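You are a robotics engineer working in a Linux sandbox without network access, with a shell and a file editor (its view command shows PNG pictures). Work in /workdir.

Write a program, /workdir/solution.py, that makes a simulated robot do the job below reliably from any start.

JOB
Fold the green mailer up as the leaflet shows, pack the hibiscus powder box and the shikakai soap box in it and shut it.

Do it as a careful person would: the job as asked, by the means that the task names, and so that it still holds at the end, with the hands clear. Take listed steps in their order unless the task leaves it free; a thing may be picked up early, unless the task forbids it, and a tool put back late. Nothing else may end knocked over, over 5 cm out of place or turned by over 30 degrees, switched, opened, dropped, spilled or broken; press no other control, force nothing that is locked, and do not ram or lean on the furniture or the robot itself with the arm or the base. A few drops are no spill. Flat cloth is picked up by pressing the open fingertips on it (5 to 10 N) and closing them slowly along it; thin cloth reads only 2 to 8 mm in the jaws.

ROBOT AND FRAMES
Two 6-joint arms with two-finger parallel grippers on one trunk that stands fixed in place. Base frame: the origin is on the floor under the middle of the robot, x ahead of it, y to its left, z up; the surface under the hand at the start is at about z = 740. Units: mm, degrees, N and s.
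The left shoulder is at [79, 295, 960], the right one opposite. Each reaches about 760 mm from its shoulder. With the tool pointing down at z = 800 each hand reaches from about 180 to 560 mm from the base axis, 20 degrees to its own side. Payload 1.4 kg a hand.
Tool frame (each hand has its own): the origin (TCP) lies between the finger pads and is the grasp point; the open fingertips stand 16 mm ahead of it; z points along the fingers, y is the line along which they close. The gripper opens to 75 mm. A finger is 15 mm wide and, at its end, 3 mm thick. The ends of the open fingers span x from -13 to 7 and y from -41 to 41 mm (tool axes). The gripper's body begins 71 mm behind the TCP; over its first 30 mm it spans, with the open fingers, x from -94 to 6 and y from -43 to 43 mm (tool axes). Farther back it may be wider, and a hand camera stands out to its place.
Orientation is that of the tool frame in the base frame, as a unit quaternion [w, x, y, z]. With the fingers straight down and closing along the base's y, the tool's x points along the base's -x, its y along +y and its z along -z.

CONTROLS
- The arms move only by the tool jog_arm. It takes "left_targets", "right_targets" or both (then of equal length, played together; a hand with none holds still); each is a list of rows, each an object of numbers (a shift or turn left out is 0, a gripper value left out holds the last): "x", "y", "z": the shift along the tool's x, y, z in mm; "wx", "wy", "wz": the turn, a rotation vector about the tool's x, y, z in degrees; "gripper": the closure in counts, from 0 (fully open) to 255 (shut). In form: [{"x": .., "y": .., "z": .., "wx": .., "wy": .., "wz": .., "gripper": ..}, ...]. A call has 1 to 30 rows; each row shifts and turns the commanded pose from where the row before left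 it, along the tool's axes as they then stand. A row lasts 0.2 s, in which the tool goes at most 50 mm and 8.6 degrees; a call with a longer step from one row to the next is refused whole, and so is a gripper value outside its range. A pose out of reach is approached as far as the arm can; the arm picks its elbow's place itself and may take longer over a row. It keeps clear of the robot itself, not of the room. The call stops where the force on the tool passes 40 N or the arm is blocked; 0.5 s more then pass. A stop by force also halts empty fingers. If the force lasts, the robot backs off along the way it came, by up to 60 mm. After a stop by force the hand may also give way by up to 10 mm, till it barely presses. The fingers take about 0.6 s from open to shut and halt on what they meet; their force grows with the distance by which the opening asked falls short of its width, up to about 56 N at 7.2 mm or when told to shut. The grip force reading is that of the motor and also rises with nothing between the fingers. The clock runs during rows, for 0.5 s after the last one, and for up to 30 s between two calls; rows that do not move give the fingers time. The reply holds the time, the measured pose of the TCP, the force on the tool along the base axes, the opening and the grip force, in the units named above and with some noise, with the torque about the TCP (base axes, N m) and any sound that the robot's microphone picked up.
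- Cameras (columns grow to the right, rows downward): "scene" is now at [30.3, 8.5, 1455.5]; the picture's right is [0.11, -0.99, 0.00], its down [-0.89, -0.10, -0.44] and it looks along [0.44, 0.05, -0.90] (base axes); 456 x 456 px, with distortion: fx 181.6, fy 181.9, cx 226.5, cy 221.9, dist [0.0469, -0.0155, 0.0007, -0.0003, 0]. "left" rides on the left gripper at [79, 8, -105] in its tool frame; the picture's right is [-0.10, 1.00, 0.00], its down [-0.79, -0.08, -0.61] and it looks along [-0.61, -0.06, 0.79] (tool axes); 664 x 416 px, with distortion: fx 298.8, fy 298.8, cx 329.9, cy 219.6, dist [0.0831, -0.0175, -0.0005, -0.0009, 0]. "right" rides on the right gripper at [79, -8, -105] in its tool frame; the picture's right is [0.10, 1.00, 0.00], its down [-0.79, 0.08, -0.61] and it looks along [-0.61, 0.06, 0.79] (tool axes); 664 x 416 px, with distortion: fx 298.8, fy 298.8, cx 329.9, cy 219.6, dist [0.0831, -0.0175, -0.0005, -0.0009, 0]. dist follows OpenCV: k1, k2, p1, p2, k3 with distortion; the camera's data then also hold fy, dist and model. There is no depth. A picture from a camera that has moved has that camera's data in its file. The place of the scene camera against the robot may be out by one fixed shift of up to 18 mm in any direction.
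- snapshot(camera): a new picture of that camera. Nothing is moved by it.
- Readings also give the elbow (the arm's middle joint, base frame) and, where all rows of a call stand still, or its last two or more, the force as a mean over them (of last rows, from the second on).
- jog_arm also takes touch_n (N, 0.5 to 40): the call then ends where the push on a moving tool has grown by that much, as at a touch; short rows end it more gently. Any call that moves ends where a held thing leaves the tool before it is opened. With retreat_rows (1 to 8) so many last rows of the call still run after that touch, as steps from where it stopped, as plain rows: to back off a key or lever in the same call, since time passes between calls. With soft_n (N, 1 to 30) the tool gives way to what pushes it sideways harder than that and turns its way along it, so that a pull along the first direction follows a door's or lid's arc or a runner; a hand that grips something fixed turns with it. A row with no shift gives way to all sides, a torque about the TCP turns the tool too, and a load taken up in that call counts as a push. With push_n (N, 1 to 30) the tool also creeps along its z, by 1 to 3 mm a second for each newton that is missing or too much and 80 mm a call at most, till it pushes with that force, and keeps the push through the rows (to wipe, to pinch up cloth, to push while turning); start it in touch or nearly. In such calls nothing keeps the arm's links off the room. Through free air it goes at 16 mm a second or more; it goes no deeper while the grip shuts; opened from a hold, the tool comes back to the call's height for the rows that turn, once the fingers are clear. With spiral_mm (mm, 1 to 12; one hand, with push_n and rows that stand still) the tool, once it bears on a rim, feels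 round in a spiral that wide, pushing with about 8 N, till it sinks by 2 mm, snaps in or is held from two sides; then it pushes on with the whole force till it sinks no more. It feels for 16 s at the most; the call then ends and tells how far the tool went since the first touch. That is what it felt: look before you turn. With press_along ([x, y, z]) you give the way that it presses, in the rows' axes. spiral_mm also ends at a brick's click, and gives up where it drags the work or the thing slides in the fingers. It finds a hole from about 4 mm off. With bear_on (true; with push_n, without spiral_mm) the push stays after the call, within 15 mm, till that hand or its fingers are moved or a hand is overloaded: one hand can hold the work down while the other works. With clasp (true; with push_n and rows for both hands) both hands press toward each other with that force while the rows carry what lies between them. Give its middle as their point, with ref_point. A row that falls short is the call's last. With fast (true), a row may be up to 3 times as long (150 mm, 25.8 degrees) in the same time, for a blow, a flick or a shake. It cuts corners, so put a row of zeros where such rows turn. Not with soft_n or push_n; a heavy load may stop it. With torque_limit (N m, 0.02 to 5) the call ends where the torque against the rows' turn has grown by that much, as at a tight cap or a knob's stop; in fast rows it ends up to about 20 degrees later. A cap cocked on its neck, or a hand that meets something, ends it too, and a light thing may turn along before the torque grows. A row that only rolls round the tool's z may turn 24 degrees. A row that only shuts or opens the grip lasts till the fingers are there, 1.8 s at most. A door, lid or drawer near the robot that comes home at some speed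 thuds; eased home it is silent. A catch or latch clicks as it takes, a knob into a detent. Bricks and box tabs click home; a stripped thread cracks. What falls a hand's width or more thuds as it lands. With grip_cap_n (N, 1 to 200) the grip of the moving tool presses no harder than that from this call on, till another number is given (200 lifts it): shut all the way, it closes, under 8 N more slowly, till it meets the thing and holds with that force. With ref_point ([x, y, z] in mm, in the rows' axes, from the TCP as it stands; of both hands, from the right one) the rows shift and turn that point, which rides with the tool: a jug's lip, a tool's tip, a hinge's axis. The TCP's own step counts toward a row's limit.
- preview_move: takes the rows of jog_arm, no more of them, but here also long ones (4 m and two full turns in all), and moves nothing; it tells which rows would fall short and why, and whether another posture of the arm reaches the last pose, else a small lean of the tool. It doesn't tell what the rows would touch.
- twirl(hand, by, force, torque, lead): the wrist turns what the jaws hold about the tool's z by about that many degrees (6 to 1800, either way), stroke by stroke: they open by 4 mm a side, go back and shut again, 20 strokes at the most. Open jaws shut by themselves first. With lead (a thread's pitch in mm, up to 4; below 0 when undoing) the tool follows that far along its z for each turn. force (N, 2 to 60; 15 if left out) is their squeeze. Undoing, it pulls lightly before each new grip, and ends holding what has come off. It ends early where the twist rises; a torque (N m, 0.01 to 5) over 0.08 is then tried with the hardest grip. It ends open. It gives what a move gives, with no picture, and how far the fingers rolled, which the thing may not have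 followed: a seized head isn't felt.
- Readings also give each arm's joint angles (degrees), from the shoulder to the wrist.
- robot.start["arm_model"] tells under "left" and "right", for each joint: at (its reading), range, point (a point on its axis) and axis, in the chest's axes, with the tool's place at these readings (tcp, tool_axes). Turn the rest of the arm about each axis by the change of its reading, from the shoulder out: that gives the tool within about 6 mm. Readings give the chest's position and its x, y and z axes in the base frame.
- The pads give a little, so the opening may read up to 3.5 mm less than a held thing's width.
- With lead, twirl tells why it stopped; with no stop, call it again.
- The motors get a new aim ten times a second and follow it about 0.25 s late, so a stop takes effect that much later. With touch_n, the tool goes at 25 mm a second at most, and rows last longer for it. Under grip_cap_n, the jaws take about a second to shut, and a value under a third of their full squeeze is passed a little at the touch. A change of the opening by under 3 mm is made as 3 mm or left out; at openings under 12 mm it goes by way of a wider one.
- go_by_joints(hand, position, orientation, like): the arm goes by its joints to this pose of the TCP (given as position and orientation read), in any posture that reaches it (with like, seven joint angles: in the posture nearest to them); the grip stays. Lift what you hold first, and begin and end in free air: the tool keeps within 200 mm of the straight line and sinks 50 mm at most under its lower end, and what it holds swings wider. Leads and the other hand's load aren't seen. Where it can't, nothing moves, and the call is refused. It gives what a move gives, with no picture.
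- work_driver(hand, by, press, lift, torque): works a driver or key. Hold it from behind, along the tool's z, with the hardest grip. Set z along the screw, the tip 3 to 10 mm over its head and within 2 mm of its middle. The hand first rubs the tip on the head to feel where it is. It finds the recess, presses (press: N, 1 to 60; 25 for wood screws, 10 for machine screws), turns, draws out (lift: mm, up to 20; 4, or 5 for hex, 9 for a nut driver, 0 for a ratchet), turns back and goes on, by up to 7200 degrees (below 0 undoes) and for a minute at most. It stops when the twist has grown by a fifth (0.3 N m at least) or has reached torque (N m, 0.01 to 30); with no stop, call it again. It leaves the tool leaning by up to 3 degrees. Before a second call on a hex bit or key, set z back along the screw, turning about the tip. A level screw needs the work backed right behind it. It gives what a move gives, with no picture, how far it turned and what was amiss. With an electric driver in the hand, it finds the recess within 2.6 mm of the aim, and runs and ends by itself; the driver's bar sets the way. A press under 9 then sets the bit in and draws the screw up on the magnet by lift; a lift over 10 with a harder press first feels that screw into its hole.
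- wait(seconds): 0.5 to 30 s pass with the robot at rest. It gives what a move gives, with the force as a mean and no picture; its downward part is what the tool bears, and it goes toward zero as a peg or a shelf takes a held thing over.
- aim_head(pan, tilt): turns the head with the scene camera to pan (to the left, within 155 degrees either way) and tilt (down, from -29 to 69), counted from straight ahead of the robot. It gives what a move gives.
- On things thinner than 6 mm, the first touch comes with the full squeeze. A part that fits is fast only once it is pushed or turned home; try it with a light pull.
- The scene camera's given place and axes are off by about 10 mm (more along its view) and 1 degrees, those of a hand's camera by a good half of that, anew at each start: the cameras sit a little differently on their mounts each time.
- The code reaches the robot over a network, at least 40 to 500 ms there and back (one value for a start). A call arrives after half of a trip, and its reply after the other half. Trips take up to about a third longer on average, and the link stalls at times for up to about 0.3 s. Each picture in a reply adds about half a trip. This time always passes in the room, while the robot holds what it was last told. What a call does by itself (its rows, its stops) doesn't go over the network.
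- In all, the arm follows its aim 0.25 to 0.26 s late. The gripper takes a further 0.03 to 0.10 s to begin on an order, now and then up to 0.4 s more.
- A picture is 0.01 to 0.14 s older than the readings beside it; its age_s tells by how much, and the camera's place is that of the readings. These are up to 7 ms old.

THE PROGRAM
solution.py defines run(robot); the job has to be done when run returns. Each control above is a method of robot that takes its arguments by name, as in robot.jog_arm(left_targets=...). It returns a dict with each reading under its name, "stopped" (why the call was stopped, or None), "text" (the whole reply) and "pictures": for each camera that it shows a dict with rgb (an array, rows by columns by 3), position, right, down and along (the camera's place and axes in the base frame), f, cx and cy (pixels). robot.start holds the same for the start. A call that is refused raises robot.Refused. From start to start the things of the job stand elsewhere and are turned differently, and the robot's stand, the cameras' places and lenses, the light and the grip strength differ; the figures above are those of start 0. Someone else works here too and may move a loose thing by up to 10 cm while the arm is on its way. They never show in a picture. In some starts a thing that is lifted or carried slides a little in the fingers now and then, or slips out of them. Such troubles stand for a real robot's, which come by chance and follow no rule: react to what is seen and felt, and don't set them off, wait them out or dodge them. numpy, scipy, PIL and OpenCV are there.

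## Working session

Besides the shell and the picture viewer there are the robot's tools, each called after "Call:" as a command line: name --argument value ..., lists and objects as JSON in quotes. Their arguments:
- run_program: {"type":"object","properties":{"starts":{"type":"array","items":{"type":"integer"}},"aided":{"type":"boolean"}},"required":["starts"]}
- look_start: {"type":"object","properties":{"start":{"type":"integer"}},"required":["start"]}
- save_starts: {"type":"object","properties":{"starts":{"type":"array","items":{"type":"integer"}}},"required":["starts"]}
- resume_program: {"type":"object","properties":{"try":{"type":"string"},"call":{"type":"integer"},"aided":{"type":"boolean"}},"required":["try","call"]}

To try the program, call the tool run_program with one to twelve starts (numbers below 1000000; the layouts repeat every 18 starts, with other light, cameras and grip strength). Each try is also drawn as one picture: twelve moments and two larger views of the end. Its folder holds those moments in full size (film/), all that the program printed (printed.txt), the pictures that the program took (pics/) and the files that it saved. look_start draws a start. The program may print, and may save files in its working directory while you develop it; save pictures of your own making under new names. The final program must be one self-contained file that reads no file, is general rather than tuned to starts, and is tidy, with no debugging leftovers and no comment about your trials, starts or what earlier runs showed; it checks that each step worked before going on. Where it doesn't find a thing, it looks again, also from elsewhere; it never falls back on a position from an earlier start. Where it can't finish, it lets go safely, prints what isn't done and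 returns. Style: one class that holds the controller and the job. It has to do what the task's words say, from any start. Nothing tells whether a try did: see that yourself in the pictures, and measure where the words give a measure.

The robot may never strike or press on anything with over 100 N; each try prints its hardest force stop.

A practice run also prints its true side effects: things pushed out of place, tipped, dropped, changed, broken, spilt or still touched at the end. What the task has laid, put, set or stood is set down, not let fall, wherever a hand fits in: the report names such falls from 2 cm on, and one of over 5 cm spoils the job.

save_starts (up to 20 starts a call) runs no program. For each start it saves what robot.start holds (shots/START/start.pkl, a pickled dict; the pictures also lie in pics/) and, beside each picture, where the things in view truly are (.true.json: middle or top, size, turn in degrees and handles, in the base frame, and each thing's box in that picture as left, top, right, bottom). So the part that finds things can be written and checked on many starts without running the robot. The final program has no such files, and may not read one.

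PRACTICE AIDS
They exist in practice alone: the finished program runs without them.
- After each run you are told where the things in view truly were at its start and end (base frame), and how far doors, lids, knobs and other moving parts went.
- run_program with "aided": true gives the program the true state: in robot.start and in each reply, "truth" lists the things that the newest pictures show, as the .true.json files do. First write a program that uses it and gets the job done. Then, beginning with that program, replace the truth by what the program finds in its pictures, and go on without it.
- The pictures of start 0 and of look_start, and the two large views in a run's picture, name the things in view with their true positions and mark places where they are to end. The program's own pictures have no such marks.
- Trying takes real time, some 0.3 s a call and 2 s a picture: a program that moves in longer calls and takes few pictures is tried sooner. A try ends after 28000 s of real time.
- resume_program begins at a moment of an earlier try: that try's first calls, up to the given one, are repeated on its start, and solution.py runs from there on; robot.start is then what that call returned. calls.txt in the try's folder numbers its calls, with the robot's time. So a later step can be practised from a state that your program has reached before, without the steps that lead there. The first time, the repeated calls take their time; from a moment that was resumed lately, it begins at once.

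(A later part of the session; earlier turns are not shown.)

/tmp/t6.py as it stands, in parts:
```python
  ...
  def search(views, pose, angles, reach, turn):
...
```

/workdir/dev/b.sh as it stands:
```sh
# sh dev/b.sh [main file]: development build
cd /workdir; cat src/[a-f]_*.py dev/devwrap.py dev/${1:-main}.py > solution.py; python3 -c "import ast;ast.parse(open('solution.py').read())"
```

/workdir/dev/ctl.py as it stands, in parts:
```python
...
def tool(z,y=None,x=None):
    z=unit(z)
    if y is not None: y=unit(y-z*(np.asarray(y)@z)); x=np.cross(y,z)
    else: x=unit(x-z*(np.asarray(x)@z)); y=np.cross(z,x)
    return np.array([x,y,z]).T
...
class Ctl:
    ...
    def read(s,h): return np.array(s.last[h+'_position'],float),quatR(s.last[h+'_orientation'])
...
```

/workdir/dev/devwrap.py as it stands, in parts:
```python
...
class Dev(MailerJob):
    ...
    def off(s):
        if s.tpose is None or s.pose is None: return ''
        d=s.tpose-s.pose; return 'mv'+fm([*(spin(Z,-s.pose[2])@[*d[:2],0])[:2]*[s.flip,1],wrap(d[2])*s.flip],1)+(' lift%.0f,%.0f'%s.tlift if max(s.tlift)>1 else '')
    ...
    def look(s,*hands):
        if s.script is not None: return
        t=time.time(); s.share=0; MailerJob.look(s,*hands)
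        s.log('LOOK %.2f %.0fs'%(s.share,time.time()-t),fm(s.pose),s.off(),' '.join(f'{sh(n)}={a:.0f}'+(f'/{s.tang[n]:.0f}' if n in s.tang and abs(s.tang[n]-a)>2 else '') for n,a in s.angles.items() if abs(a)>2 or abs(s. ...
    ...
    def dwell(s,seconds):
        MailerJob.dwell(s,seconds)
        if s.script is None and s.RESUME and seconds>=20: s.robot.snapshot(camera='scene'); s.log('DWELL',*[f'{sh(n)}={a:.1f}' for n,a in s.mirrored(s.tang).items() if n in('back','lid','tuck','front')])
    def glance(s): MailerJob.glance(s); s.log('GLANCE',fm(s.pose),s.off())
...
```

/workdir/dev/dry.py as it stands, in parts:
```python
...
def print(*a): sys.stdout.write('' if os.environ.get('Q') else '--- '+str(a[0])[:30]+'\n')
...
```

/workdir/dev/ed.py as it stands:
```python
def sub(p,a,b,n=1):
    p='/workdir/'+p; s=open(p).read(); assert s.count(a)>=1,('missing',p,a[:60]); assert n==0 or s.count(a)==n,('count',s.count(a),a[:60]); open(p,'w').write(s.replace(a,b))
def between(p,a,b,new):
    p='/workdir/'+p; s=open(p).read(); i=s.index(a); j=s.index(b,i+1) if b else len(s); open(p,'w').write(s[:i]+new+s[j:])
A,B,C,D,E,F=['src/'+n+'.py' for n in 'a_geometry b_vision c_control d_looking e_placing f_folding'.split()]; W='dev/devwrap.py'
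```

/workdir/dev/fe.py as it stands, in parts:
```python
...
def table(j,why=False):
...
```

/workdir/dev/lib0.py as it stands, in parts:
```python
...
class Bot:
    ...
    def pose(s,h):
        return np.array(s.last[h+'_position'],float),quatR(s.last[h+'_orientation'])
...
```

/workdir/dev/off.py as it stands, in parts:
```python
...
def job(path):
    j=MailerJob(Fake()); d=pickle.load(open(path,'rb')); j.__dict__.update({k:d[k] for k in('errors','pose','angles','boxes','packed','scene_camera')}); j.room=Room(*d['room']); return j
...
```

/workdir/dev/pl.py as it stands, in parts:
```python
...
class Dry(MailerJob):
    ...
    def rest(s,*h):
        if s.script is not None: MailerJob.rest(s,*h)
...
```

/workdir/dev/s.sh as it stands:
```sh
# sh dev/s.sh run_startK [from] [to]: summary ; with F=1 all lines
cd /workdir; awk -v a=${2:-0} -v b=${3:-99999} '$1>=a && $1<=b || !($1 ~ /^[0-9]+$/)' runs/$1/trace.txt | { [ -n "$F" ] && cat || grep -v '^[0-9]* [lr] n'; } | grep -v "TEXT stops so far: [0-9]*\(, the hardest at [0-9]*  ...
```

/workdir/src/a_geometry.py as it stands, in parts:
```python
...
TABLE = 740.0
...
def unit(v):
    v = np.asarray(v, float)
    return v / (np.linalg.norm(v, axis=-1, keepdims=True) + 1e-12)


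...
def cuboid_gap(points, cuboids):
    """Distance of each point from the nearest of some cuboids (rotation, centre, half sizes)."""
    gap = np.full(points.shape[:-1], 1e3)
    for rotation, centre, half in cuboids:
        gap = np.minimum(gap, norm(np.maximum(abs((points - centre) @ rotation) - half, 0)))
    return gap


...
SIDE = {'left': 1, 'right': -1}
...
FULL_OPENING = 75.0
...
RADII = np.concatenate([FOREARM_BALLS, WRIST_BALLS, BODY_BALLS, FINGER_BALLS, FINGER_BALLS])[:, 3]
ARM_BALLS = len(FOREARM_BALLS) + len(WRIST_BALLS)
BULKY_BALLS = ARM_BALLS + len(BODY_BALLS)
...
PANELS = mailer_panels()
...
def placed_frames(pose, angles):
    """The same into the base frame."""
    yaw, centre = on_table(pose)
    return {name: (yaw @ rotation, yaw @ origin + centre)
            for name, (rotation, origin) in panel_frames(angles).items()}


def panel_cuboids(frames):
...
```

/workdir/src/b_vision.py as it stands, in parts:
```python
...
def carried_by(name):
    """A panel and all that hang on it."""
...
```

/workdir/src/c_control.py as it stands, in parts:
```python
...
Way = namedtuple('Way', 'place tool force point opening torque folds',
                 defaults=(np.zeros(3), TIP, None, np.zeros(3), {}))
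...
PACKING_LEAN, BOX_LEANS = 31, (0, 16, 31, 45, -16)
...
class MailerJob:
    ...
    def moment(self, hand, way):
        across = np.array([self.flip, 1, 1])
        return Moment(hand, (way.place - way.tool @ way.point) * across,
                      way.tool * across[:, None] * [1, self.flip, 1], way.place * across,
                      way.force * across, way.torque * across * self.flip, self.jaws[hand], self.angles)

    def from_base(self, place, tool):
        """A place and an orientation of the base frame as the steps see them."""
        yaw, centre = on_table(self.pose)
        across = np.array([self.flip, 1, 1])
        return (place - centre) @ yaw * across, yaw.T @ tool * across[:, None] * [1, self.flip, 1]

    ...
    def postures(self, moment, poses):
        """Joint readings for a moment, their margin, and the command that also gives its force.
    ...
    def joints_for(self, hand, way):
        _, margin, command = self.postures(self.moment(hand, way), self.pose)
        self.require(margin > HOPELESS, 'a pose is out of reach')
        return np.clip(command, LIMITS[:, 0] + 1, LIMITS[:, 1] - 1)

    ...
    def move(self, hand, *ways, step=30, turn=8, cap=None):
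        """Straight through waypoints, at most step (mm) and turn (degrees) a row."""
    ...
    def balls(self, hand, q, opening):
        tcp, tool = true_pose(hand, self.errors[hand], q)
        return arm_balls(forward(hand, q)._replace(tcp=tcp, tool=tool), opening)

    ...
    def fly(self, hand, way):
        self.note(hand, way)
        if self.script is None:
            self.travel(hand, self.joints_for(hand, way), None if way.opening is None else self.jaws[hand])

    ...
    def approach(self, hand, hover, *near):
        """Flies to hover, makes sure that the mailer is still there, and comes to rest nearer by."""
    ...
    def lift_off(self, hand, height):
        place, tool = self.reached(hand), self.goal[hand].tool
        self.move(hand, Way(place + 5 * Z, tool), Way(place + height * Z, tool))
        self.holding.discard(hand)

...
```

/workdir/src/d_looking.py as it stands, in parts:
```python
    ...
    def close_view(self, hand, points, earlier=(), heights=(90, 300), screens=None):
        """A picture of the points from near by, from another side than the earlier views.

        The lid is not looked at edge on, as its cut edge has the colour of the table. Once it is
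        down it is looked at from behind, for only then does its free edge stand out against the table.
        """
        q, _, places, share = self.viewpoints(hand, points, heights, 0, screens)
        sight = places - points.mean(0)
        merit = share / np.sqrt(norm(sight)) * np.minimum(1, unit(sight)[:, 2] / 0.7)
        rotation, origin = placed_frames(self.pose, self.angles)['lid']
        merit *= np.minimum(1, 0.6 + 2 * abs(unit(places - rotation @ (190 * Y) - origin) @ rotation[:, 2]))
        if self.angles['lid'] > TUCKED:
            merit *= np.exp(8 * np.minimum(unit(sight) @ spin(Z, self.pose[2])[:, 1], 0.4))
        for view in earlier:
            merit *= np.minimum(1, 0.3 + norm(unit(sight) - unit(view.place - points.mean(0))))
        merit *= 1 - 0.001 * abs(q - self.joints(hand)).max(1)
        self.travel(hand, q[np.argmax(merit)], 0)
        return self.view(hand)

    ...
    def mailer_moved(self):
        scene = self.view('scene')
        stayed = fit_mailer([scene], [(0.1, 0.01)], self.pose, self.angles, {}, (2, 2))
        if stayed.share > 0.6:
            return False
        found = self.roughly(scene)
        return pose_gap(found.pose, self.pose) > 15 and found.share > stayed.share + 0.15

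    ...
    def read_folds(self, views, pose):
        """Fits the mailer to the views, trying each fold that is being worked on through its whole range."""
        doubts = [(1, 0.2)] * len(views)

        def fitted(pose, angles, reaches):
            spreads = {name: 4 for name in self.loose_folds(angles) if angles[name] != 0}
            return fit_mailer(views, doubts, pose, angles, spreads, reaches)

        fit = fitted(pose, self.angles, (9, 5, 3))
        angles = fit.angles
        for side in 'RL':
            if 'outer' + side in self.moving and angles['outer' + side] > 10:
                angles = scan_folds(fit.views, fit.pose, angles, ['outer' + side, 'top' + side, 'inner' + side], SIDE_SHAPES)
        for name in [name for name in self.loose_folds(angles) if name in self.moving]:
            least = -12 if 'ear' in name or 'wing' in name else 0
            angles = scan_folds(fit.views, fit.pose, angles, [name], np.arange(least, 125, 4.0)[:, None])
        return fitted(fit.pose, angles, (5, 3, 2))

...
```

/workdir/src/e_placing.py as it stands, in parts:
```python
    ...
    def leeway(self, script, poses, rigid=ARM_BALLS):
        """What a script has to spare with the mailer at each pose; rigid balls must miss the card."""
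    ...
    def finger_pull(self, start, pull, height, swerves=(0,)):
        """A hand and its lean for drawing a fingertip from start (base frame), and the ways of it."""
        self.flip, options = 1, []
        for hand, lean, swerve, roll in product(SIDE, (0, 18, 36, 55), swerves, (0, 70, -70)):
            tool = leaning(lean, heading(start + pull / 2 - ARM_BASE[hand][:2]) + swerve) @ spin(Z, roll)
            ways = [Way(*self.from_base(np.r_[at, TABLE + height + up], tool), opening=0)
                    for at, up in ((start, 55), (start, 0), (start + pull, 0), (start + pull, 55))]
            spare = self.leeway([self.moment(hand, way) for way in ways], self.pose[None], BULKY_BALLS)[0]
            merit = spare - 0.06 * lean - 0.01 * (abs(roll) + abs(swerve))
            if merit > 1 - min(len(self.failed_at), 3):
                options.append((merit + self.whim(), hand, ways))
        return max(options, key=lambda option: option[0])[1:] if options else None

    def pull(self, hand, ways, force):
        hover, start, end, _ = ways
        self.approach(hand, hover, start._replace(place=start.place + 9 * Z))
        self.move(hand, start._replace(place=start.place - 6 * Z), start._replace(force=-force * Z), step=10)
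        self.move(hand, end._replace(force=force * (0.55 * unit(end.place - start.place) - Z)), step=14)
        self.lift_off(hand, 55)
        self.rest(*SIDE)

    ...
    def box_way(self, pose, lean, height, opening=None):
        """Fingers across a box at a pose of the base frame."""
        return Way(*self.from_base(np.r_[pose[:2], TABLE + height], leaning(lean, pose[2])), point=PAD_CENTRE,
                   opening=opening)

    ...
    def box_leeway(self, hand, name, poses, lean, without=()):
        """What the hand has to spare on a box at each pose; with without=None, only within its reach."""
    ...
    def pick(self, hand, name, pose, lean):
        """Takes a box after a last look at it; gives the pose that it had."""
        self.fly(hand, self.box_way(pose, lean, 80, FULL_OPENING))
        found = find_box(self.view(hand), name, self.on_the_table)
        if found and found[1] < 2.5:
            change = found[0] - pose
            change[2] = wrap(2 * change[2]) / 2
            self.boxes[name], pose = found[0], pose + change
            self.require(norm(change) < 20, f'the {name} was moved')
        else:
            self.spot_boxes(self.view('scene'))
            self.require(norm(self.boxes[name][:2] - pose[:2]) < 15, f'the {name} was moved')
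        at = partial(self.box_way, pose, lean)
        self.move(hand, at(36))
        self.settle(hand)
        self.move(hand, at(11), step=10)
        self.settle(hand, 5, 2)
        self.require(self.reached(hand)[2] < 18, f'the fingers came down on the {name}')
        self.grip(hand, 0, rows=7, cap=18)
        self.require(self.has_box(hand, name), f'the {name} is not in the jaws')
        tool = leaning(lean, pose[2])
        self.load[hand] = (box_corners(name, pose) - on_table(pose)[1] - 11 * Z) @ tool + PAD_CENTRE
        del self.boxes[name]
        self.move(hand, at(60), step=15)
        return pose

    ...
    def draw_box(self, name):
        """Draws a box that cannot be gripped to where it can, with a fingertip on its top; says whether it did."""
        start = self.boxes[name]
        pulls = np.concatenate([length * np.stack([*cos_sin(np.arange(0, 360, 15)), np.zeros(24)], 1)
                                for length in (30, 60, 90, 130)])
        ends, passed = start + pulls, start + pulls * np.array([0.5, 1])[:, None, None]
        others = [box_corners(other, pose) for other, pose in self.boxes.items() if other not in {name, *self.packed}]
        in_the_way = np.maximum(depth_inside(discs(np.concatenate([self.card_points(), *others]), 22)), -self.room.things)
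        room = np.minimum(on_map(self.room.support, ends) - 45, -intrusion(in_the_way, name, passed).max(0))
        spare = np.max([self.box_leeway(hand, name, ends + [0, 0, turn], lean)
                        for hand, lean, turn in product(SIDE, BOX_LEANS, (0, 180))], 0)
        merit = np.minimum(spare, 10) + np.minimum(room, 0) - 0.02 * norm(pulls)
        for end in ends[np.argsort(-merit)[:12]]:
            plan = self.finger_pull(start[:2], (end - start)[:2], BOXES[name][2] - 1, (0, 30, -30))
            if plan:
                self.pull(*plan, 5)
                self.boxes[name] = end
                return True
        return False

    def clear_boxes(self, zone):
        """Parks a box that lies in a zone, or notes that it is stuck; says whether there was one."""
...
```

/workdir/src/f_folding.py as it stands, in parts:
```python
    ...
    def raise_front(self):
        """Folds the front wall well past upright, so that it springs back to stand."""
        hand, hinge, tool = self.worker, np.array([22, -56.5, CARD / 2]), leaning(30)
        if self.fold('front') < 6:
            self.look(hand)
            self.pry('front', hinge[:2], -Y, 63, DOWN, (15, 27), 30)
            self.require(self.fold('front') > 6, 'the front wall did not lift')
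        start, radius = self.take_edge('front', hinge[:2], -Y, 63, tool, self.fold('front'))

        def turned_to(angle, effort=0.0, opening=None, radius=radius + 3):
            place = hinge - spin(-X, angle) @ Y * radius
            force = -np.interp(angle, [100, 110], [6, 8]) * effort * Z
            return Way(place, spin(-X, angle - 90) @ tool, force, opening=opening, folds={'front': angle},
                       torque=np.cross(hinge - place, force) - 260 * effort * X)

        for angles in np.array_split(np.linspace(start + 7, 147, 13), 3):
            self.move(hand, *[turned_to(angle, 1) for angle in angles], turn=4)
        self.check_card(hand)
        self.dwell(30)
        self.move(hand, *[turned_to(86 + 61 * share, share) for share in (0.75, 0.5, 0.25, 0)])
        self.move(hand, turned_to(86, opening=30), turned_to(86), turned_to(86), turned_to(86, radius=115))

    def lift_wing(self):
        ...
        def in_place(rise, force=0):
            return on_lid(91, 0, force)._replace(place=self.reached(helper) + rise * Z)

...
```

```bash
cd /workdir; cat > /tmp/t2.py <<'E'
import glob,re,collections
import numpy as np
E=[]
for f in sorted(glob.glob('runs/1[01][0-9]_start*/trace.txt')+glob.glob('runs/09[5-9]_start*/trace.txt')):
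    L=open(f).read().splitlines()
    for i,l in enumerate(L):
        if '> squeeze_flap tuck' in l:
            rows=[m for m in L[i+1:i+40] if re.match(r'\d+ [lr] n\d+ g',m)]
            k=[j for j,m in enumerate(rows) if re.search(r' n[3-5] g20,',m) and float(re.search(r'op([\d.]+)',m)[1])<36]
            if k:
                m=rows[k[0]+1]; e=[float(x) for x in re.search(r' e(\S+)',m)[1].split(',')]; E.append(e); print(f.split('/')[1][:12],m.split()[3:5],end='; ')
E=np.array(E); print(np.median(E,0),np.percentile(E,[5,95],axis=0))
E
python3 /tmp/t2.py | sed "s/[]['\"]//g; s/_start/_/g"
```

```text
096_101 g20,45,146, e5,-14,2; 096_113 g20,46,147, e3,-14,-4; 096_115 g20,46,147, e6,-11,1; 096_33 g20,46,146, e6,-11,4; 096_34 g20,45,146, e5,-13,0; 096_35 g20,46,146, e2,-18,5; 096_54 g20,45,146, e6,-12,2; 096_56 g20,45,146, e6,-11,-2; 096_64 g20,44,146, e2,-12,-2; 096_75 g20,44,146, e4,-13,-1; 096_98 g20,42,146, e3,-9,-5; 097_116 g20,45,146, e4,-11,-1; 097_117 g20,43,146, e5,-11,3; 097_118 g20,45,146, e4,-10,0; 097_119 g20,44,146, e0,-10,-2; 097_121 g-28,-57,110, e-1,0,5; 097_121 g20,39,146, e6,-8,0; 097_122 g20,46,146, e3,-17,-7; 097_123 g20,44,146, e4,-12,0; 097_125 g20,43,146, e5,-13,-7; 097_30 g20,45,146, e4,-12,-8; 097_35 g20,41,146, e6,-11,0; 103_120 g20,45,146, e4,-13,-4; 103_124 g20,46,147, e4,-17,-6; 103_216 g20,43,146, e8,-12,-2; 103_248 g20,44,146, e6,-12,-4; 103_249 g20,45,146, e5,-12,4; 103_251 g20,46,146, e4,-12,-8; 103_251 g20,3,128, e-2,-3,1; 103_251 g20,-18,103, e-2,-2,4; 103_251 g20,-18,103, e-1,-1,3; 103_256 g20,42,146, e5,-14,-2; 103_262 g20,47,147, e6,-15,0; 103_269 g20,43,146, e6,-13,4; 103_271 g20,45,146, e7,-12,-0; 103_277 g20,43,146, e5,-12,3; 103_278 g20,44,146, e5,-13,-5; 107_251 g20,45,151, e6,-11,-5; 107_300 g20,44,148, e5,-11,-0; 107_301 g20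,45,146, e6,-14,3; 107_302 g20,44,155, e6,-13,-12; 107_303 g20,45,147, e6,-12,2; 107_304 g20,40,150, e8,-13,-4; 107_305 g20,44,156, e5,-12,-15; 107_306 g20,46,151, e8,-11,-6; 107_310 g20,45,149, e5,-11,-1; 110_307 g20,43,151, e6,-10,-5; 110_308 g20,45,158, e12,-7,-17; 110_309 g20,46,147, e6,-12,4; 110_311 g20,43,150, e4,-13,-4; 110_312 g20,46,154, e0,-13,-10; 110_313 g20,44,155, e4,-11,-12; 110_314 g20,45,149, e4,-13,-1; 110_315 g20,43,149, e7,-12,-2; 110_316 g20,45,150, e5,-13,-3; 110_317 g20,45,152, e6,-14,-7; 110_319 g20,44,152, e4,-11,-7;   5. -12.  -2.  -1.  -15.4 -12. 
   8.   -2.8   4. 
```

```bash
cd /workdir; F=1 W=170 sh dev/s.sh 110_start318 570 622 | head -90; ls runs/110_start318/state*
```

```text
570 l n21 g91,3,16 e1,-2,-1 F2,-1,-0 op9.1/13 mv4.9,7.1,0.3   
571 l n7 g91,3,110 e1,-2,-7 F1,-1,-2 op26.2/0 mv4.9,7.1,0.3   
572 r n12 g-42,-57,113 e0,-2,-5 F-0,2,-1 op30.2/0 mv4.9,7.1,0.3   
573 l n5 fly 362,-17,930 e4 mv4.9,7.1,0.3 b=89  
575 r n7 fly 393,-278,962 e4 mv4.9,7.1,0.3   
576 LOOK 0.81 3s 425,-139,-89 mv5.2,6.7,-0.2 f=89 b=89 [R] [L]
576 SAVE the hibiscus powder box is not packed t1444 real1080
577 COURSE 425,-139,-89 -> 380,-120,-105 cost 200 togo 220
577 PREP hibiscus powde 425,-139,-89 1 right leeway 10 9s
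577 SAVE prepared t1444 real1089
578 l n10 fly 239,287,1032 e5 mv-5.2,6.7,0.2   
579 r n14 fly 235,-284,1034 e2 mv-5.2,6.7,0.2   
580 l n10 fly 485,108,929 e1 mv-5.2,6.7,0.2   
581 BOX hibi 679,9,43 true 682,15,749,-136,0
582 l n11 fly 240,287,1032 e5 mv-5.2,6.7,0.2   
582 > park hibiscus powder box
583 l n13 fly 513,110,961 e5 mv-5.2,6.7,0.2   
584 BOX hibi 677,8,43 true 682,15,749,-136,0
585 l n13 fly 240,284,1031 e5 mv-5.2,6.7,0.2   
585 > draw_box hibiscus powder box
586 l n24 g-143,254,73 e1,0,2 F1,-1,0 op0.0/37 mv-5.2,6.7,0.2   
588 l n2 g-143,254,27 e-0,-3,-2 F-2,-5,2 op0.0/38 mv-5.2,6.7,0.2   
589 l n1 g-143,254,27 e2,2,4 F-1,-3,1 op0.0/37 mv-5.2,6.7,0.2   
590 l n1 g-143,254,27 e1,1,1 F-1,-3,2 op0.0/37 mv-5.2,6.7,0.2   
591 l n1 g-143,254,27 e-0,-1,-2 F1,1,-0 op0.0/37 mv-5.2,6.7,0.2   
592 l n9 g-143,254,18 e1,3,2 F1,2,5 op0.0/37 mv-5.2,6.7,0.2   
593 l n11 g-236,163,18 e-3,-5,-15 F2,4,2 op0.0/37 mv-5.2,6.7,0.2   
594 l n4 g-239,159,58 e-1,0,-6 F1,2,-2 op0.0/37 mv-5.2,6.7,0.2   
595 l n24 fly 240,285,1032 e5 mv-5.2,6.7,0.2   
596 l n12 fly 523,62,865 e4 mv-5.2,6.7,0.2   
598 l n12 fly 240,286,1031 e5 mv-5.2,6.7,0.2   
600 l n12 fly 545,-6,976 e2 mv-5.2,6.7,0.2   
601 BOX hibi 643,44,43 true 646,50,749,-137,0
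602 l n13 fly 240,287,1032 e6 mv-5.2,6.7,0.2   
602 > park hibiscus powder box
603 l n13 fly 469,56,849 e3 mv-5.2,6.7,0.2   
604 BOX hibi 641,45,43 true 646,50,749,-137,0
605 l n13 fly 238,286,1031 e5 mv-5.2,6.7,0.2   
605 > draw_box hibiscus powder box
606 l n20 g-181,218,73 e2,-0,2 F1,2,0 op0.0/37 mv-5.2,6.7,0.2   
608 l n2 g-181,218,27 e1,-0,1 F-2,-4,1 op0.0/37 mv-5.2,6.7,0.2   
609 l n1 g-181,218,27 e1,1,1 F-0,2,1 op0.0/38 mv-5.2,6.7,0.2   
610 l n1 g-181,218,27 e0,-0,-2 F1,3,0 op0.0/37 mv-5.2,6.7,0.2   
611 l n1 g-181,218,27 e-1,-1,-4 F-0,-0,0 op0.0/37 mv-5.2,6.7,0.2   
612 l n7 g-181,218,18 e1,2,1 F1,1,6 op0.0/37 mv-5.2,6.7,0.2   
613 l n11 g-216,93,18 e2,5,1 F1,4,6 op0.0/37 mv-0.6,-25.4,20.2 wL=6  
614 l n5 g-215,98,74 e-4,-1,-7 F1,-0,-1 op0.0/37 mv-0.6,-26.4,21.2   
615 l n15 fly 240,287,1032 e6 mv-0.6,-28.4,22.2   
616 l n11 g-215,98,74 e-24,-13,1 F-1,-2,1 op0.0/37 mv-0.6,-28.4,22.2   
617 BOX hibi 524,79,43 true 528,84,749,-137,0
618 l n11 fly 240,286,1032 e5 mv-0.6,-28.4,22.2   
618 > pick right hibiscus powder box 524,79,43
619 r n22 g-216,101,80 e-1,-0,8 F2,-2,-0 op74.9/0 mv-1.6,-26.4,22.2 lift13,13   
622 r n2 g-216,101,36 e-1,-1,5 F-0,-0,1 op74.9/0 mv-4.5,-21.4,21.2 lift27,28   
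runs/110_start318/state_119.pkl
runs/110_start318/state_157.pkl
runs/110_start318/state_173.pkl
runs/110_start318/state_201.pkl
runs/110_start318/state_257.pkl
runs/110_start318/state_291.pkl
runs/110_start318/state_305.pkl
runs/110_start318/state_341.pkl
runs/110_start318/state_357.pkl
runs/110_start318/state_395.pkl
runs/110_start318/state_40.pkl
runs/110_start318/state_409.pkl
runs/110_start318/state_489.pkl
runs/110_start318/state_505.pkl
runs/110_start318/state_576.pkl
runs/110_start318/state_577.pkl
```

```bash
cd /workdir; cat > /tmp/t3.py <<'E'
exec(open('/workdir/dev/off.py').read())
j=job('/workdir/runs/110_start318/state_577.pkl'); name='hibiscus powder box'; j.boxes[name]=np.array([641.,45,43]); j.clicked={'R','L'}
def pull(hand,ways,force):
    print('pull',hand,ways[1].place,ways[2].place, 'tool z',ways[1].tool[:,2])
    for s in np.linspace(0,1,7):
        w=ways[1]._replace(place=ways[1].place*(1-s)+ways[2].place*s)
        q=j.joints_for(hand,w); balls=j.balls(hand,q[None],0)
        g=cuboid_gap(balls,panel_cuboids(placed_frames(j.pose,j.angles)))[0]-RADII
        print(round(s,2),g.min().round(),g.argmin(),j.leeway([j.moment(hand,w)],j.pose[None],BULKY_BALLS),j.postures(j.moment(hand,w),j.pose)[1])
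j.pull=pull; print(j.draw_box(name),j.boxes[name],ARM_BALLS,BULKY_BALLS,len(RADII))
for lean in BOX_LEANS: print(lean,[j.box_leeway(h,name,np.array([[641.,45,43],[641,45,223]]),lean,w).round() for h in SIDE for w in (None,())])
E
python3 /tmp/t3.py; grep -c draw_box runs/1[01][0-9]_start*/trace.txt runs/09[5-9]_start*/trace.txt | grep -v ':0'
```

```text
pull left [-181.3  218.1   18. ] [-216.7   93.    18. ] tool z [-0.   0.6 -0.8]
0.0 36.0 20 [14.] 23.462433261512558
0.17 15.0 20 [9.7] 23.07151904021127
0.33 -5.0 20 [-0.7] 22.64535513657492
0.5 -20.0 20 [-6.] 22.179002861490787
0.67 -15.0 19 [-5.5] 21.66656766249102
0.83 6.0 19 [4.9] 21.10095957294196
1.0 27.0 19 [14.] 20.47357909894255
True [515.4  78.6  43. ] 10 24 50
0 [array([-62., -45.]), array([-62., -45.]), array([-96., -54.]), array([-96., -54.])]
16 [array([-48., -58.]), array([-48., -58.]), array([-62., -88.]), array([-62., -88.])]
31 [array([-36., -73.]), array([-36., -73.]), array([ -30., -118.]), array([ -30., -118.])]
45 [array([-27., -88.]), array([-27., -88.]), array([  -1., -144.]), array([ -14., -144.])]
-16 [array([-76., -34.]), array([-76., -34.]), array([-127.,  -49.]), array([-127.,  -49.])]
runs/103_start120/trace.txt:2
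runs/103_start249/trace.txt:1
runs/103_start256/trace.txt:1
runs/103_start277/trace.txt:1
runs/107_start300/trace.txt:1
runs/107_start303/trace.txt:1
runs/107_start310/trace.txt:1
runs/110_start313/trace.txt:1
runs/110_start318/trace.txt:2
runs/096_start115/trace.txt:1
runs/096_start33/trace.txt:1
runs/097_start117/trace.txt:1
runs/097_start123/trace.txt:2
runs/097_start30/trace.txt:2
```

```bash
cd /workdir; cat > /tmp/e1.py <<'E'
exec(open('/workdir/dev/ed.py').read())
sub(E,'''            ways = [Way(*self.from_base(np.r_[at, TABLE + height + up], tool), opening=0)
                    for at, up in ((start, 55), (start, 0), (start + pull, 0), (start + pull, 55))]''',
'''            ways = [Way(*self.from_base(np.r_[start + share * pull, TABLE + height + up], tool), opening=0)
                    for share, up in ((0, 55), (0, 0), (0.25, 0), (0.5, 0), (0.75, 0), (1, 0), (1, 55))]''')
sub(E,"        hover, start, end, _ = ways\n","        hover, start, *_, end, _ = ways\n")
sub(E,'''                self.boxes[name] = end
                return True''','''                self.boxes[name] = end
                if self.mailer_moved():
                    self.glance()
                    self.look()
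                return True''')
sub(E,"        self.fly(hand, self.box_way(pose, lean, 80, FULL_OPENING))\n","        self.approach(hand, self.box_way(pose, lean, 80, FULL_OPENING))\n")
sub(D,"np.arange(least, 125, 4.0)","np.arange(least, 100, 4.0)")
sub(D,'''        The lid is not looked at edge on, as its cut edge has the colour of the table. Once it is
        down it is looked at from behind, for only then does its free edge stand out against the table.''',
'''        The lid and its flaps are not looked at edge on, as a cut edge has the colour of the table. Once the
        lid is down it is looked at from behind, for only then does its free edge stand out against the table.''')
sub(D,'''        rotation, origin = placed_frames(self.pose, self.angles)['lid']
        merit *= np.minimum(1, 0.6 + 2 * abs(unit(places - rotation @ (190 * Y) - origin) @ rotation[:, 2]))
''','''        slants = [abs(unit(places - rotation[:, :2] @ PANELS[name].outline.mean(0) - origin) @ rotation[:, 2])
                  for name, (rotation, origin) in placed_frames(self.pose, self.angles).items()
                  if name == 'lid' or name in self.moving and name in carried_by('lid')]
        merit *= np.minimum(1, 0.6 + 2 * np.min(slants, 0))
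''')
E
python3 /tmp/e1.py; python3 /tmp/t3.py; grep -n "PANELS\b" src/a_geometry.py | head; sed -n '/^def panel_frames/,/^def placed(/p' src/a_geometry.py | head -50; grep -n "'lid'" src/a_geometry.py
```

```text
pull left [-181.3  218.1   18. ] [-190.1  186.8   18. ] tool z [ 0.3  0.5 -0.8]
0.0 78.0 6 [8.8] 8.808224246892308
0.17 78.0 6 [11.5] 11.477771814412108
0.33 77.0 6 [14.] 14.14651553273066
0.5 77.0 6 [14.] 16.81443034662979
0.67 75.0 14 [14.] 19.481490156680195
0.83 72.0 14 [14.] 22.147667764681273
1.0 68.0 14 [14.] 24.81293481567039
291:PANELS = mailer_panels()
292:FOLDS = list(PANELS)[1:]
301:        panel, angle = PANELS[name], angles.get(name, 0)
320:        low, high = PANELS[name].outline.min(0), PANELS[name].outline.max(0)
328:    return np.concatenate([PANELS[name].outline @ rotation[:, :2].T + origin
358:    for number, panel in enumerate(PANELS.values()):
371:    for number, panel in enumerate(PANELS.values()):
def panel_frames(angles):
    """Rotation and origin that take each panel from the flat blank into the mailer's frame."""
    frames = {'base': (np.eye(3), Z * CARD / 2)}
    for name in FOLDS:
        panel, angle = PANELS[name], angles.get(name, 0)
        rotation, origin = frames[panel.parent]
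        if angle:
            fold = spin(panel.axis, angle)
            rotation, origin = rotation @ fold, rotation @ (panel.hinge - fold @ panel.hinge) + origin
        frames[name] = rotation, origin
    return frames


def placed_frames(pose, angles):
    """The same into the base frame."""
    yaw, centre = on_table(pose)
    return {name: (yaw @ rotation, yaw @ origin + centre)
            for name, (rotation, origin) in panel_frames(angles).items()}


def panel_cuboids(frames):
    cuboids = []
    for name, (rotation, origin) in frames.items():
        low, high = PANELS[name].outline.min(0), PANELS[name].outline.max(0)
        cuboids.append((rotation, rotation[:, :2] @ (low + high) / 2 + origin,
                        np.r_[(high - low) / 2, CARD / 2]))
    return cuboids


def panel_corners(angles):
    """The corners of all panels in the mailer's frame."""
    return np.concatenate([PANELS[name].outline @ rotation[:, :2].T + origin
                           for name, (rotation, origin) in panel_frames(angles).items()])


def on_card(name, angles, x, y, off=0):
    """Where a point of the flat blank is when folded, off its middle plane toward the inside."""
    rotation, origin = panel_frames(angles)[name]
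    return rotation @ [x, y, off] + origin


def stacked(frames, numbers):
    """The frames of the panels with these numbers, as two arrays."""
    rotations, origins = zip(*frames.values())
    return np.array(rotations)[numbers], np.array(origins)[numbers]


def face_points(angles, grid=FINE_GRID):
    """Points spread evenly over the card, in the mailer's frame."""
    grid = grid[panel_at(grid) >= 0]
271:        'lid': ('back', (0, 119.6), (1, 0), whole([(82, 119.6), (82, 229.3)])),
272:        'tuck': ('lid', (0, 229.3), (1, 0), whole(
283:                ('wing', 'lid', 82, [(82, 122), (90, 124), (101, 128.5), (112.5, 137), (125, 151),Traceback (most recent call last):
  File "/tmp/t3.py", line 10, in <module>
    j.pull=pull; print(j.draw_box(name),j.boxes[name],ARM_BALLS,BULKY_BALLS,len(RADII))
                       ~~~~~~~~~~^^^^^^
  File "<string>", line 1970, in draw_box
  File "<string>", line 1345, in mailer_moved
  File "<string>", line 1279, in view
AttributeError: 'Fake' object has no attribute 'snapshot'
```

```bash
cd /workdir; sed -i 's/ways\[2\]/ways[-2]/g; s/^j.pull=pull;/j.mailer_moved=lambda:False; j.pull=pull;/' /tmp/t3.py; python3 /tmp/t3.py | head -9; grep -hE " g-45,-18,64 " runs/1[01][0-9]_start*/trace.txt runs/09[6-9]_start*/trace.txt | awk '{printf "%s; ", $5}'; F=1 sh dev/s.sh 110_start317 866 885;  F=1 sh dev/s.sh 110_start309 940 975 | cut -c1-150
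```

```text
pull left [-181.3  218.1   18. ] [-216.7   93.    18. ] tool z [ 0.3  0.5 -0.8]
0.0 78.0 6 [8.8] 8.808224246892308
0.17 75.0 14 [14.] 19.481490156680195
0.33 62.0 14 [14.] 30.140617668948863
0.5 53.0 14 [14.] 40.78366538461731
0.67 49.0 14 [14.] 51.4083230556671
0.83 45.0 12 [14.] 62.01182057455887
1.0 41.0 10 [14.] 72.59080893690145
True [515.4  78.6  43. ] 10 24 50
e-1,1,2; e2,-0,2; e-2,6,3; e0,-3,1; e-0,6,2; e-3,-2,4; e3,7,15; e-1,5,15; e0,7,15; e-3,5,3; e-1,9,3; e-2,5,3; e-0,6,2; e-0,10,3; e-0,5,2; e-1,7,2; e1,5,2; e-0,5,2; e-1,5,2; e-1,4,2; e-1,-1,1; e0,-1,3; e-1,5,1; e-1,6,4; e-1,5,2; e-1,29,21; e-1,0,2; e-0,4,3; e-1,-3,2; e-3,7,4; e-2,3,1; e-1,6,2; e-1,9,2; e-1,2,3; e-1,2,2; e-0,3,2; e-2,4,3; e-1,11,3; e1,2,3; e-1,2,2; e0,3,21; e-1,-0,18; e-2,5,2; e-4,-2,2; e-1,4,2; e-0,-0,1; e-1,8,3; e-1,3,1; e0,5,2; e-2,6,2; e-1,-2,2; e1,5,3; e-3,5,2; e-1,4,2; e-2,5,5; e-1,4,2; e-1,6,2; 866 l n3 g20,-25,99 e7,-2,-6 F-0,1,1 op32.9/3 mv0.6,0.5,-0.1 lid=58  
867 l n3 g20,-28,89 e7,-2,-6 F3,-0,5 op32.9/3 mv-0.3,0.1,-0.1 lid=65  
868 r n17 g-45,13,150 e-2,-1,-1 F-1,-1,-0 op0.0/44 mv-0.3,0.1,-0.1   
869 r n2 g-45,-6,108 e-2,-1,-6 F-0,3,-0 op0.0/43 mv-0.3,0.1,-0.1   
870 r n1 g-45,-6,108 e0,-0,-0 F0,-0,0 op0.0/44 mv-0.3,0.1,-0.1   
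871 r n8 g-45,-12,95 e-0,3,1 F0,2,3 op0.0/43 mv-0.3,0.1,-0.1 lid=67  
872 l n22 g55,-52,139 e-0,-3,1 F-1,-0,-1 op40.9/0 mv-0.1,2.3,0.9 tuck=104  
873 r n13 g-45,-18,64 e-1,2,3 F0,1,5 op0.0/43 mv-1.2,-0.2,1.9 lid=91 tuck=88  
874 r n9 g-46,-16,64 e-0,-2,1 F1,1,11 op0.0/43 mv-1.2,-0.2,1.9   
877 r n38 g-47,-18,80 e1,-0,-2 F0,-0,-1 op0.0/43 mv-1.2,-0.2,1.9   
878 r n2 g-46,-18,138 e2,-0,-2 F0,0,-2 op0.0/44 mv-1.2,-0.2,1.9   
879 l n13 fly 534,98,1009 e2 mv-1.2,-0.2,1.9   
881 r n5 fly 596,-140,942 e3 mv-1.2,-0.2,1.9   
882 LOOK 0.88 3s 461,-46,-71 mv-1.3,3.9,0.1 f=91 b=90 lid=91 tuck=89 oR=92/90 tR=82 iR=98 beR=90 feR=90 wR=95/93 oL=92/90 tL=82 iL=98 beL=90 feL=90 wL=91
882 > recover
883 l n20 fly 237,284,1037 e2 mv-1.3,3.9,0.1   
884 r n15 fly 238,-284,1032 e3 mv-1.3,3.9,0.1   
940 l n4 g20,46,147 e6,-11,5 F0,-1,5 op32.9/2 mv0.8,11.0,-0.3 tuck=128  
941 l n2 g20,46,147 e6,-12,4 F4,-2,2 op32.9/0 mv0.8,11.0,-0.3   
942 l n2 g20,37,145 e6,-12,-2 F-3,2,2 op32.9/1 mv0.8,11.0,-0.3 lid=10 tuck=135  
943 l n3 g20,28,142 e5,-9,-3 F-2,2,4 op32.9/1 mv0.8,11.0,-0.3 lid=12 tuck=137  
944 l n3 g20,19,138 e5,-5,-2 F-4,3,4 op32.9/2 mv0.8,11.0,-0.3 lid=16 tuck=139  
945 l n3 g20,11,133 e5,-5,-2 F-2,3,3 op33.2/3 mv0.8,11.0,-0.3 lid=22  
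946 TEXT stopped in row 3 (left hand): the held thing left the tool; the commanded pose is now the measured one
946 SETBACK stopped in row 3 (left hand): the held thing left the tool; the commanded pose is now the measured one
947 l n1 g20,3,127 e4,-7,-3 F-1,1,2 op33.2/2 mv-0.7,9.3,-0.3 lid=30  
947 l n3 g20,3,127 e4,-7,-3 F-1,1,2 op33.2/2 mv-0.7,9.3,-0.3   
948 l n3 g20,-4,121 e6,-7,-2 F-3,2,1 op33.2/2 mv0.9,7.8,0.7 lid=36  
949 l n3 g20,-10,113 e6,-7,-2 F-2,0,3 op33.2/2 mv0.0,7.4,0.7 lid=42  
950 l n3 g20,-15,105 e7,-5,-2 F-0,-1,4 op33.2/2 mv0.0,7.4,0.7 lid=49  
951 TEXT stopped in row 1 (left hand): the held thing left the tool; the commanded pose is now the measured one
951 SETBACK stopped in row 1 (left hand): the held thing left the tool; the commanded pose is now the measured one
952 l n3 g20,-19,97 e5,-6,-2 F0,-1,4 op33.2/3 mv-0.4,8.4,0.7 lid=56  
952 l n3 g20,-19,97 e5,-6,-2 F0,-1,4 op33.2/3 mv-0.4,8.4,0.7   
953 l n3 g20,-22,88 e6,-3,-2 F-2,-0,2 op33.2/3 mv-0.4,8.4,0.7 lid=63  
954 TEXT stopped in row 1 (left hand): the held thing left the tool; the commanded pose is now the measured one
954 SETBACK stopped in row 1 (left hand): the held thing left the tool; the commanded pose is now the measured one
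955 r n16 g-45,13,150 e1,-2,1 F0,-6,-1 op0.0/43 mv-1.3,8.0,0.7   
955 r n16 g-45,13,150 e1,-2,1 F0,-6,-1 op0.0/43 mv-1.3,8.0,0.7   
956 r n2 g-45,-6,108 e1,-1,-2 F-0,3,0 op0.0/42 mv-1.3,8.0,0.7   
957 r n1 g-45,-6,108 e-0,-1,-2 F-1,0,-0 op0.0/42 mv-1.3,8.0,0.7   
958 r n1 g-45,-6,108 e0,-1,-2 F-0,0,0 op0.0/42 mv-1.3,8.0,0.7   
959 r n1 g-45,-6,108 e-0,-0,1 F0,-0,-1 op0.0/42 mv-1.3,8.0,0.7   
960 TEXT stopped in row 6 (left hand): the held thing left the tool; the commanded pose is now the measured one
960 SETBACK stopped in row 6 (left hand): the held thing left the tool; the commanded pose is now the measured one
961 r n3 g-45,-12,95 e-2,6,5 F0,3,2 op0.0/43 mv-1.3,8.0,0.7   
961 r n8 g-45,-12,95 e-2,6,5 F0,3,2 op0.0/43 mv-1.3,8.0,0.7   
962 l n20 g55,-46,138 e1,-0,7 F-0,-1,1 op40.9/0 mv-2.2,13.0,4.7 tuck=105  
963 r n13 g-45,-18,64 e-1,0,2 F2,-2,2 op0.0/42 mv-3.3,10.4,4.7 lid=91 tuck=88  
964 r n9 g-46,-18,63 e-2,-1,1 F2,0,11 op0.0/42 mv-3.3,10.4,4.7   
967 r n39 g-48,-19,78 e0,-1,0 F-0,-0,-1 op0.0/43 mv-3.9,9.1,5.7   
968 r n3 g-48,-20,139 e0,1,0 F-0,-1,-1 op0.0/42 mv-3.9,9.1,5.7   
969 l n17 fly 532,56,985 e5 mv-3.9,9.1,5.7   
971 r n6 fly 548,-185,947 e3 mv-3.9,9.1,5.7   
972 LOOK 0.87 4s 439,-47,-74 mv1.2,10.1,0.2 f=90 b=91 lid=90 tuck=89 oR=91 tR=82 iR=98 beR=90 feR=90 wR=91 [L] wL=92
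972 > recover
973 l n14 fly 238,285,1036 e2 mv1.2,10.1,0.2   
974 r n12 fly 238,-285,1038 e3 mv1.2,10.1,0.2   
```

```bash
cd /workdir; cat > /tmp/e2.py <<'E'
exec(open('/workdir/dev/ed.py').read())
sub(F,'''        self.dwell(30)
        self.move(helper, in_place(0, 3), in_place(4), in_place(14), step=2)
        self.move(helper, in_place(60))
''','''        self.holding.add(helper)
        self.rest(self.worker)
        self.dwell(30)
        self.move(helper, in_place(0, 3), in_place(4), in_place(14), step=2)
        self.lift_off(helper, 60)
''')
E
python3 /tmp/e2.py; cat dev/main.py; cat dev/pl.py; sh dev/b.sh; python3 dev/pl.py runs/110_start308/state_734.pkl 2>&1 | tail
```

```text
def run(robot):
    main(robot)
"""planning only, on a saved state: python3 dev/pl.py state [first stage substring]"""
exec(open('/workdir/dev/off.py').read())
def fm(v): return ','.join('%.0f'%a for a in v)
class Dry(MailerJob):
    def view(s,c): return None
    def spot_boxes(s,v): pass
    def look(s,*h): pass
    def glance(s): s.pose=s.end+s.random.normal(0,1,3)*[8,8,3]
    def locate_box(s,n): pass
    def mailer_moved(s): return False
    def rest(s,*h):
        if s.script is not None: MailerJob.rest(s,*h)
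    def take_front(s,*a):
        if s.script is not None: MailerJob.take_front(s,*a)
    def let_go(s,*a):
        if s.script is not None: MailerJob.let_go(s,*a)
    def check_card(s,h): pass
    def rows_to(s,*a): return []
    def carry(s,path):
        ok=MailerJob.carry(s,path); say('carry',fm(s.pose) if ok else 'no'); s.pose=s.pose+ok*s.random.normal(0,1,3)*[4,4,1]; return ok
    def plan_drag(s,*a):
        for g,p,s.end in MailerJob.plan_drag(s,*a): yield g,p,s.end
    def pull(s,*a): say('pull')
    def transfer(s,name,grip,deliver): s.boxes[name]=deliver.args[2]+s.random.normal(0,1,3)*[4,4,2]; say('put',name[:4],grip[0][0],fm(deliver.args[2]))
    def park(s,n,*a):
        MailerJob.park(s,n,*a)
        if n in s.stuck: say('STUCK',n[:4],'%.0f'%intrusion(a[0],n,s.boxes[n]))
def say(*a): print(*a,end='; ',flush=True)
j=job(sys.argv[1]); j.__class__=Dry; t=time.time(); S=j.stages(min((1,-1),key=j.swing_cost) if j.angles['back']<30 else 1)
while len(sys.argv)>2 and sys.argv[2] not in S[0].title: S.pop(0)
j.foresee(S)
for st in S:
    j.later_zones.pop(st.title,None); j.failed_at=[]
    for k in range(4):
        try:
            v=j.prepare(st); sc,ang=j.rehearse(v); say('\n ',st.title[4:18],fm(j.pose),'lee %.0f'%j.leeway(sc,j.pose[None])[0],'in %.0f'%max([intrusion(j.zone(sc,j.pose),n,p) for n,p in j.boxes.items()],default=-99))
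            if v.box:
                for _ in range(3):
                    if j.box_grips(v.box,[v.worker],[PACKING_LEAN]): break
                    j.park(v.box,NOWHERE,[v.worker])
                else: raise Setback('no grip')
                del j.boxes[v.box]; j.packed.add(v.box)
            j.angles=ang; break
        except Setback as e: say('SETBACK',e); j.failed_at.append(j.pose)
    else: break
    if 'shikakai' in st.title: break
print('%.0fs'%(time.time()-t))
SETBACK there is no room to work; SETBACK there is no room to work; carry 420,-120,-98; SETBACK there is no room to work; SETBACK there is no room to work; 29s
```

```bash
cd /workdir; for s in 308:750 317:821 309:900; do f=$(ls -v runs/110_start${s%:*}/state_* | tail -2 | head -1); python3 dev/pl.py $f "lid is not shut" 2>&1 | tail -3; done
```

```text
carry 460,-20,-68; 
  lid is not shu 459,-18,-67 lee 14 in -99; 5s
carry 460,-40,-68; 
  lid is not shu 459,-38,-67 lee 14 in -99; 5s
carry 440,-40,-68; 
  lid is not shu 439,-38,-67 lee 14 in -99; 4s
```

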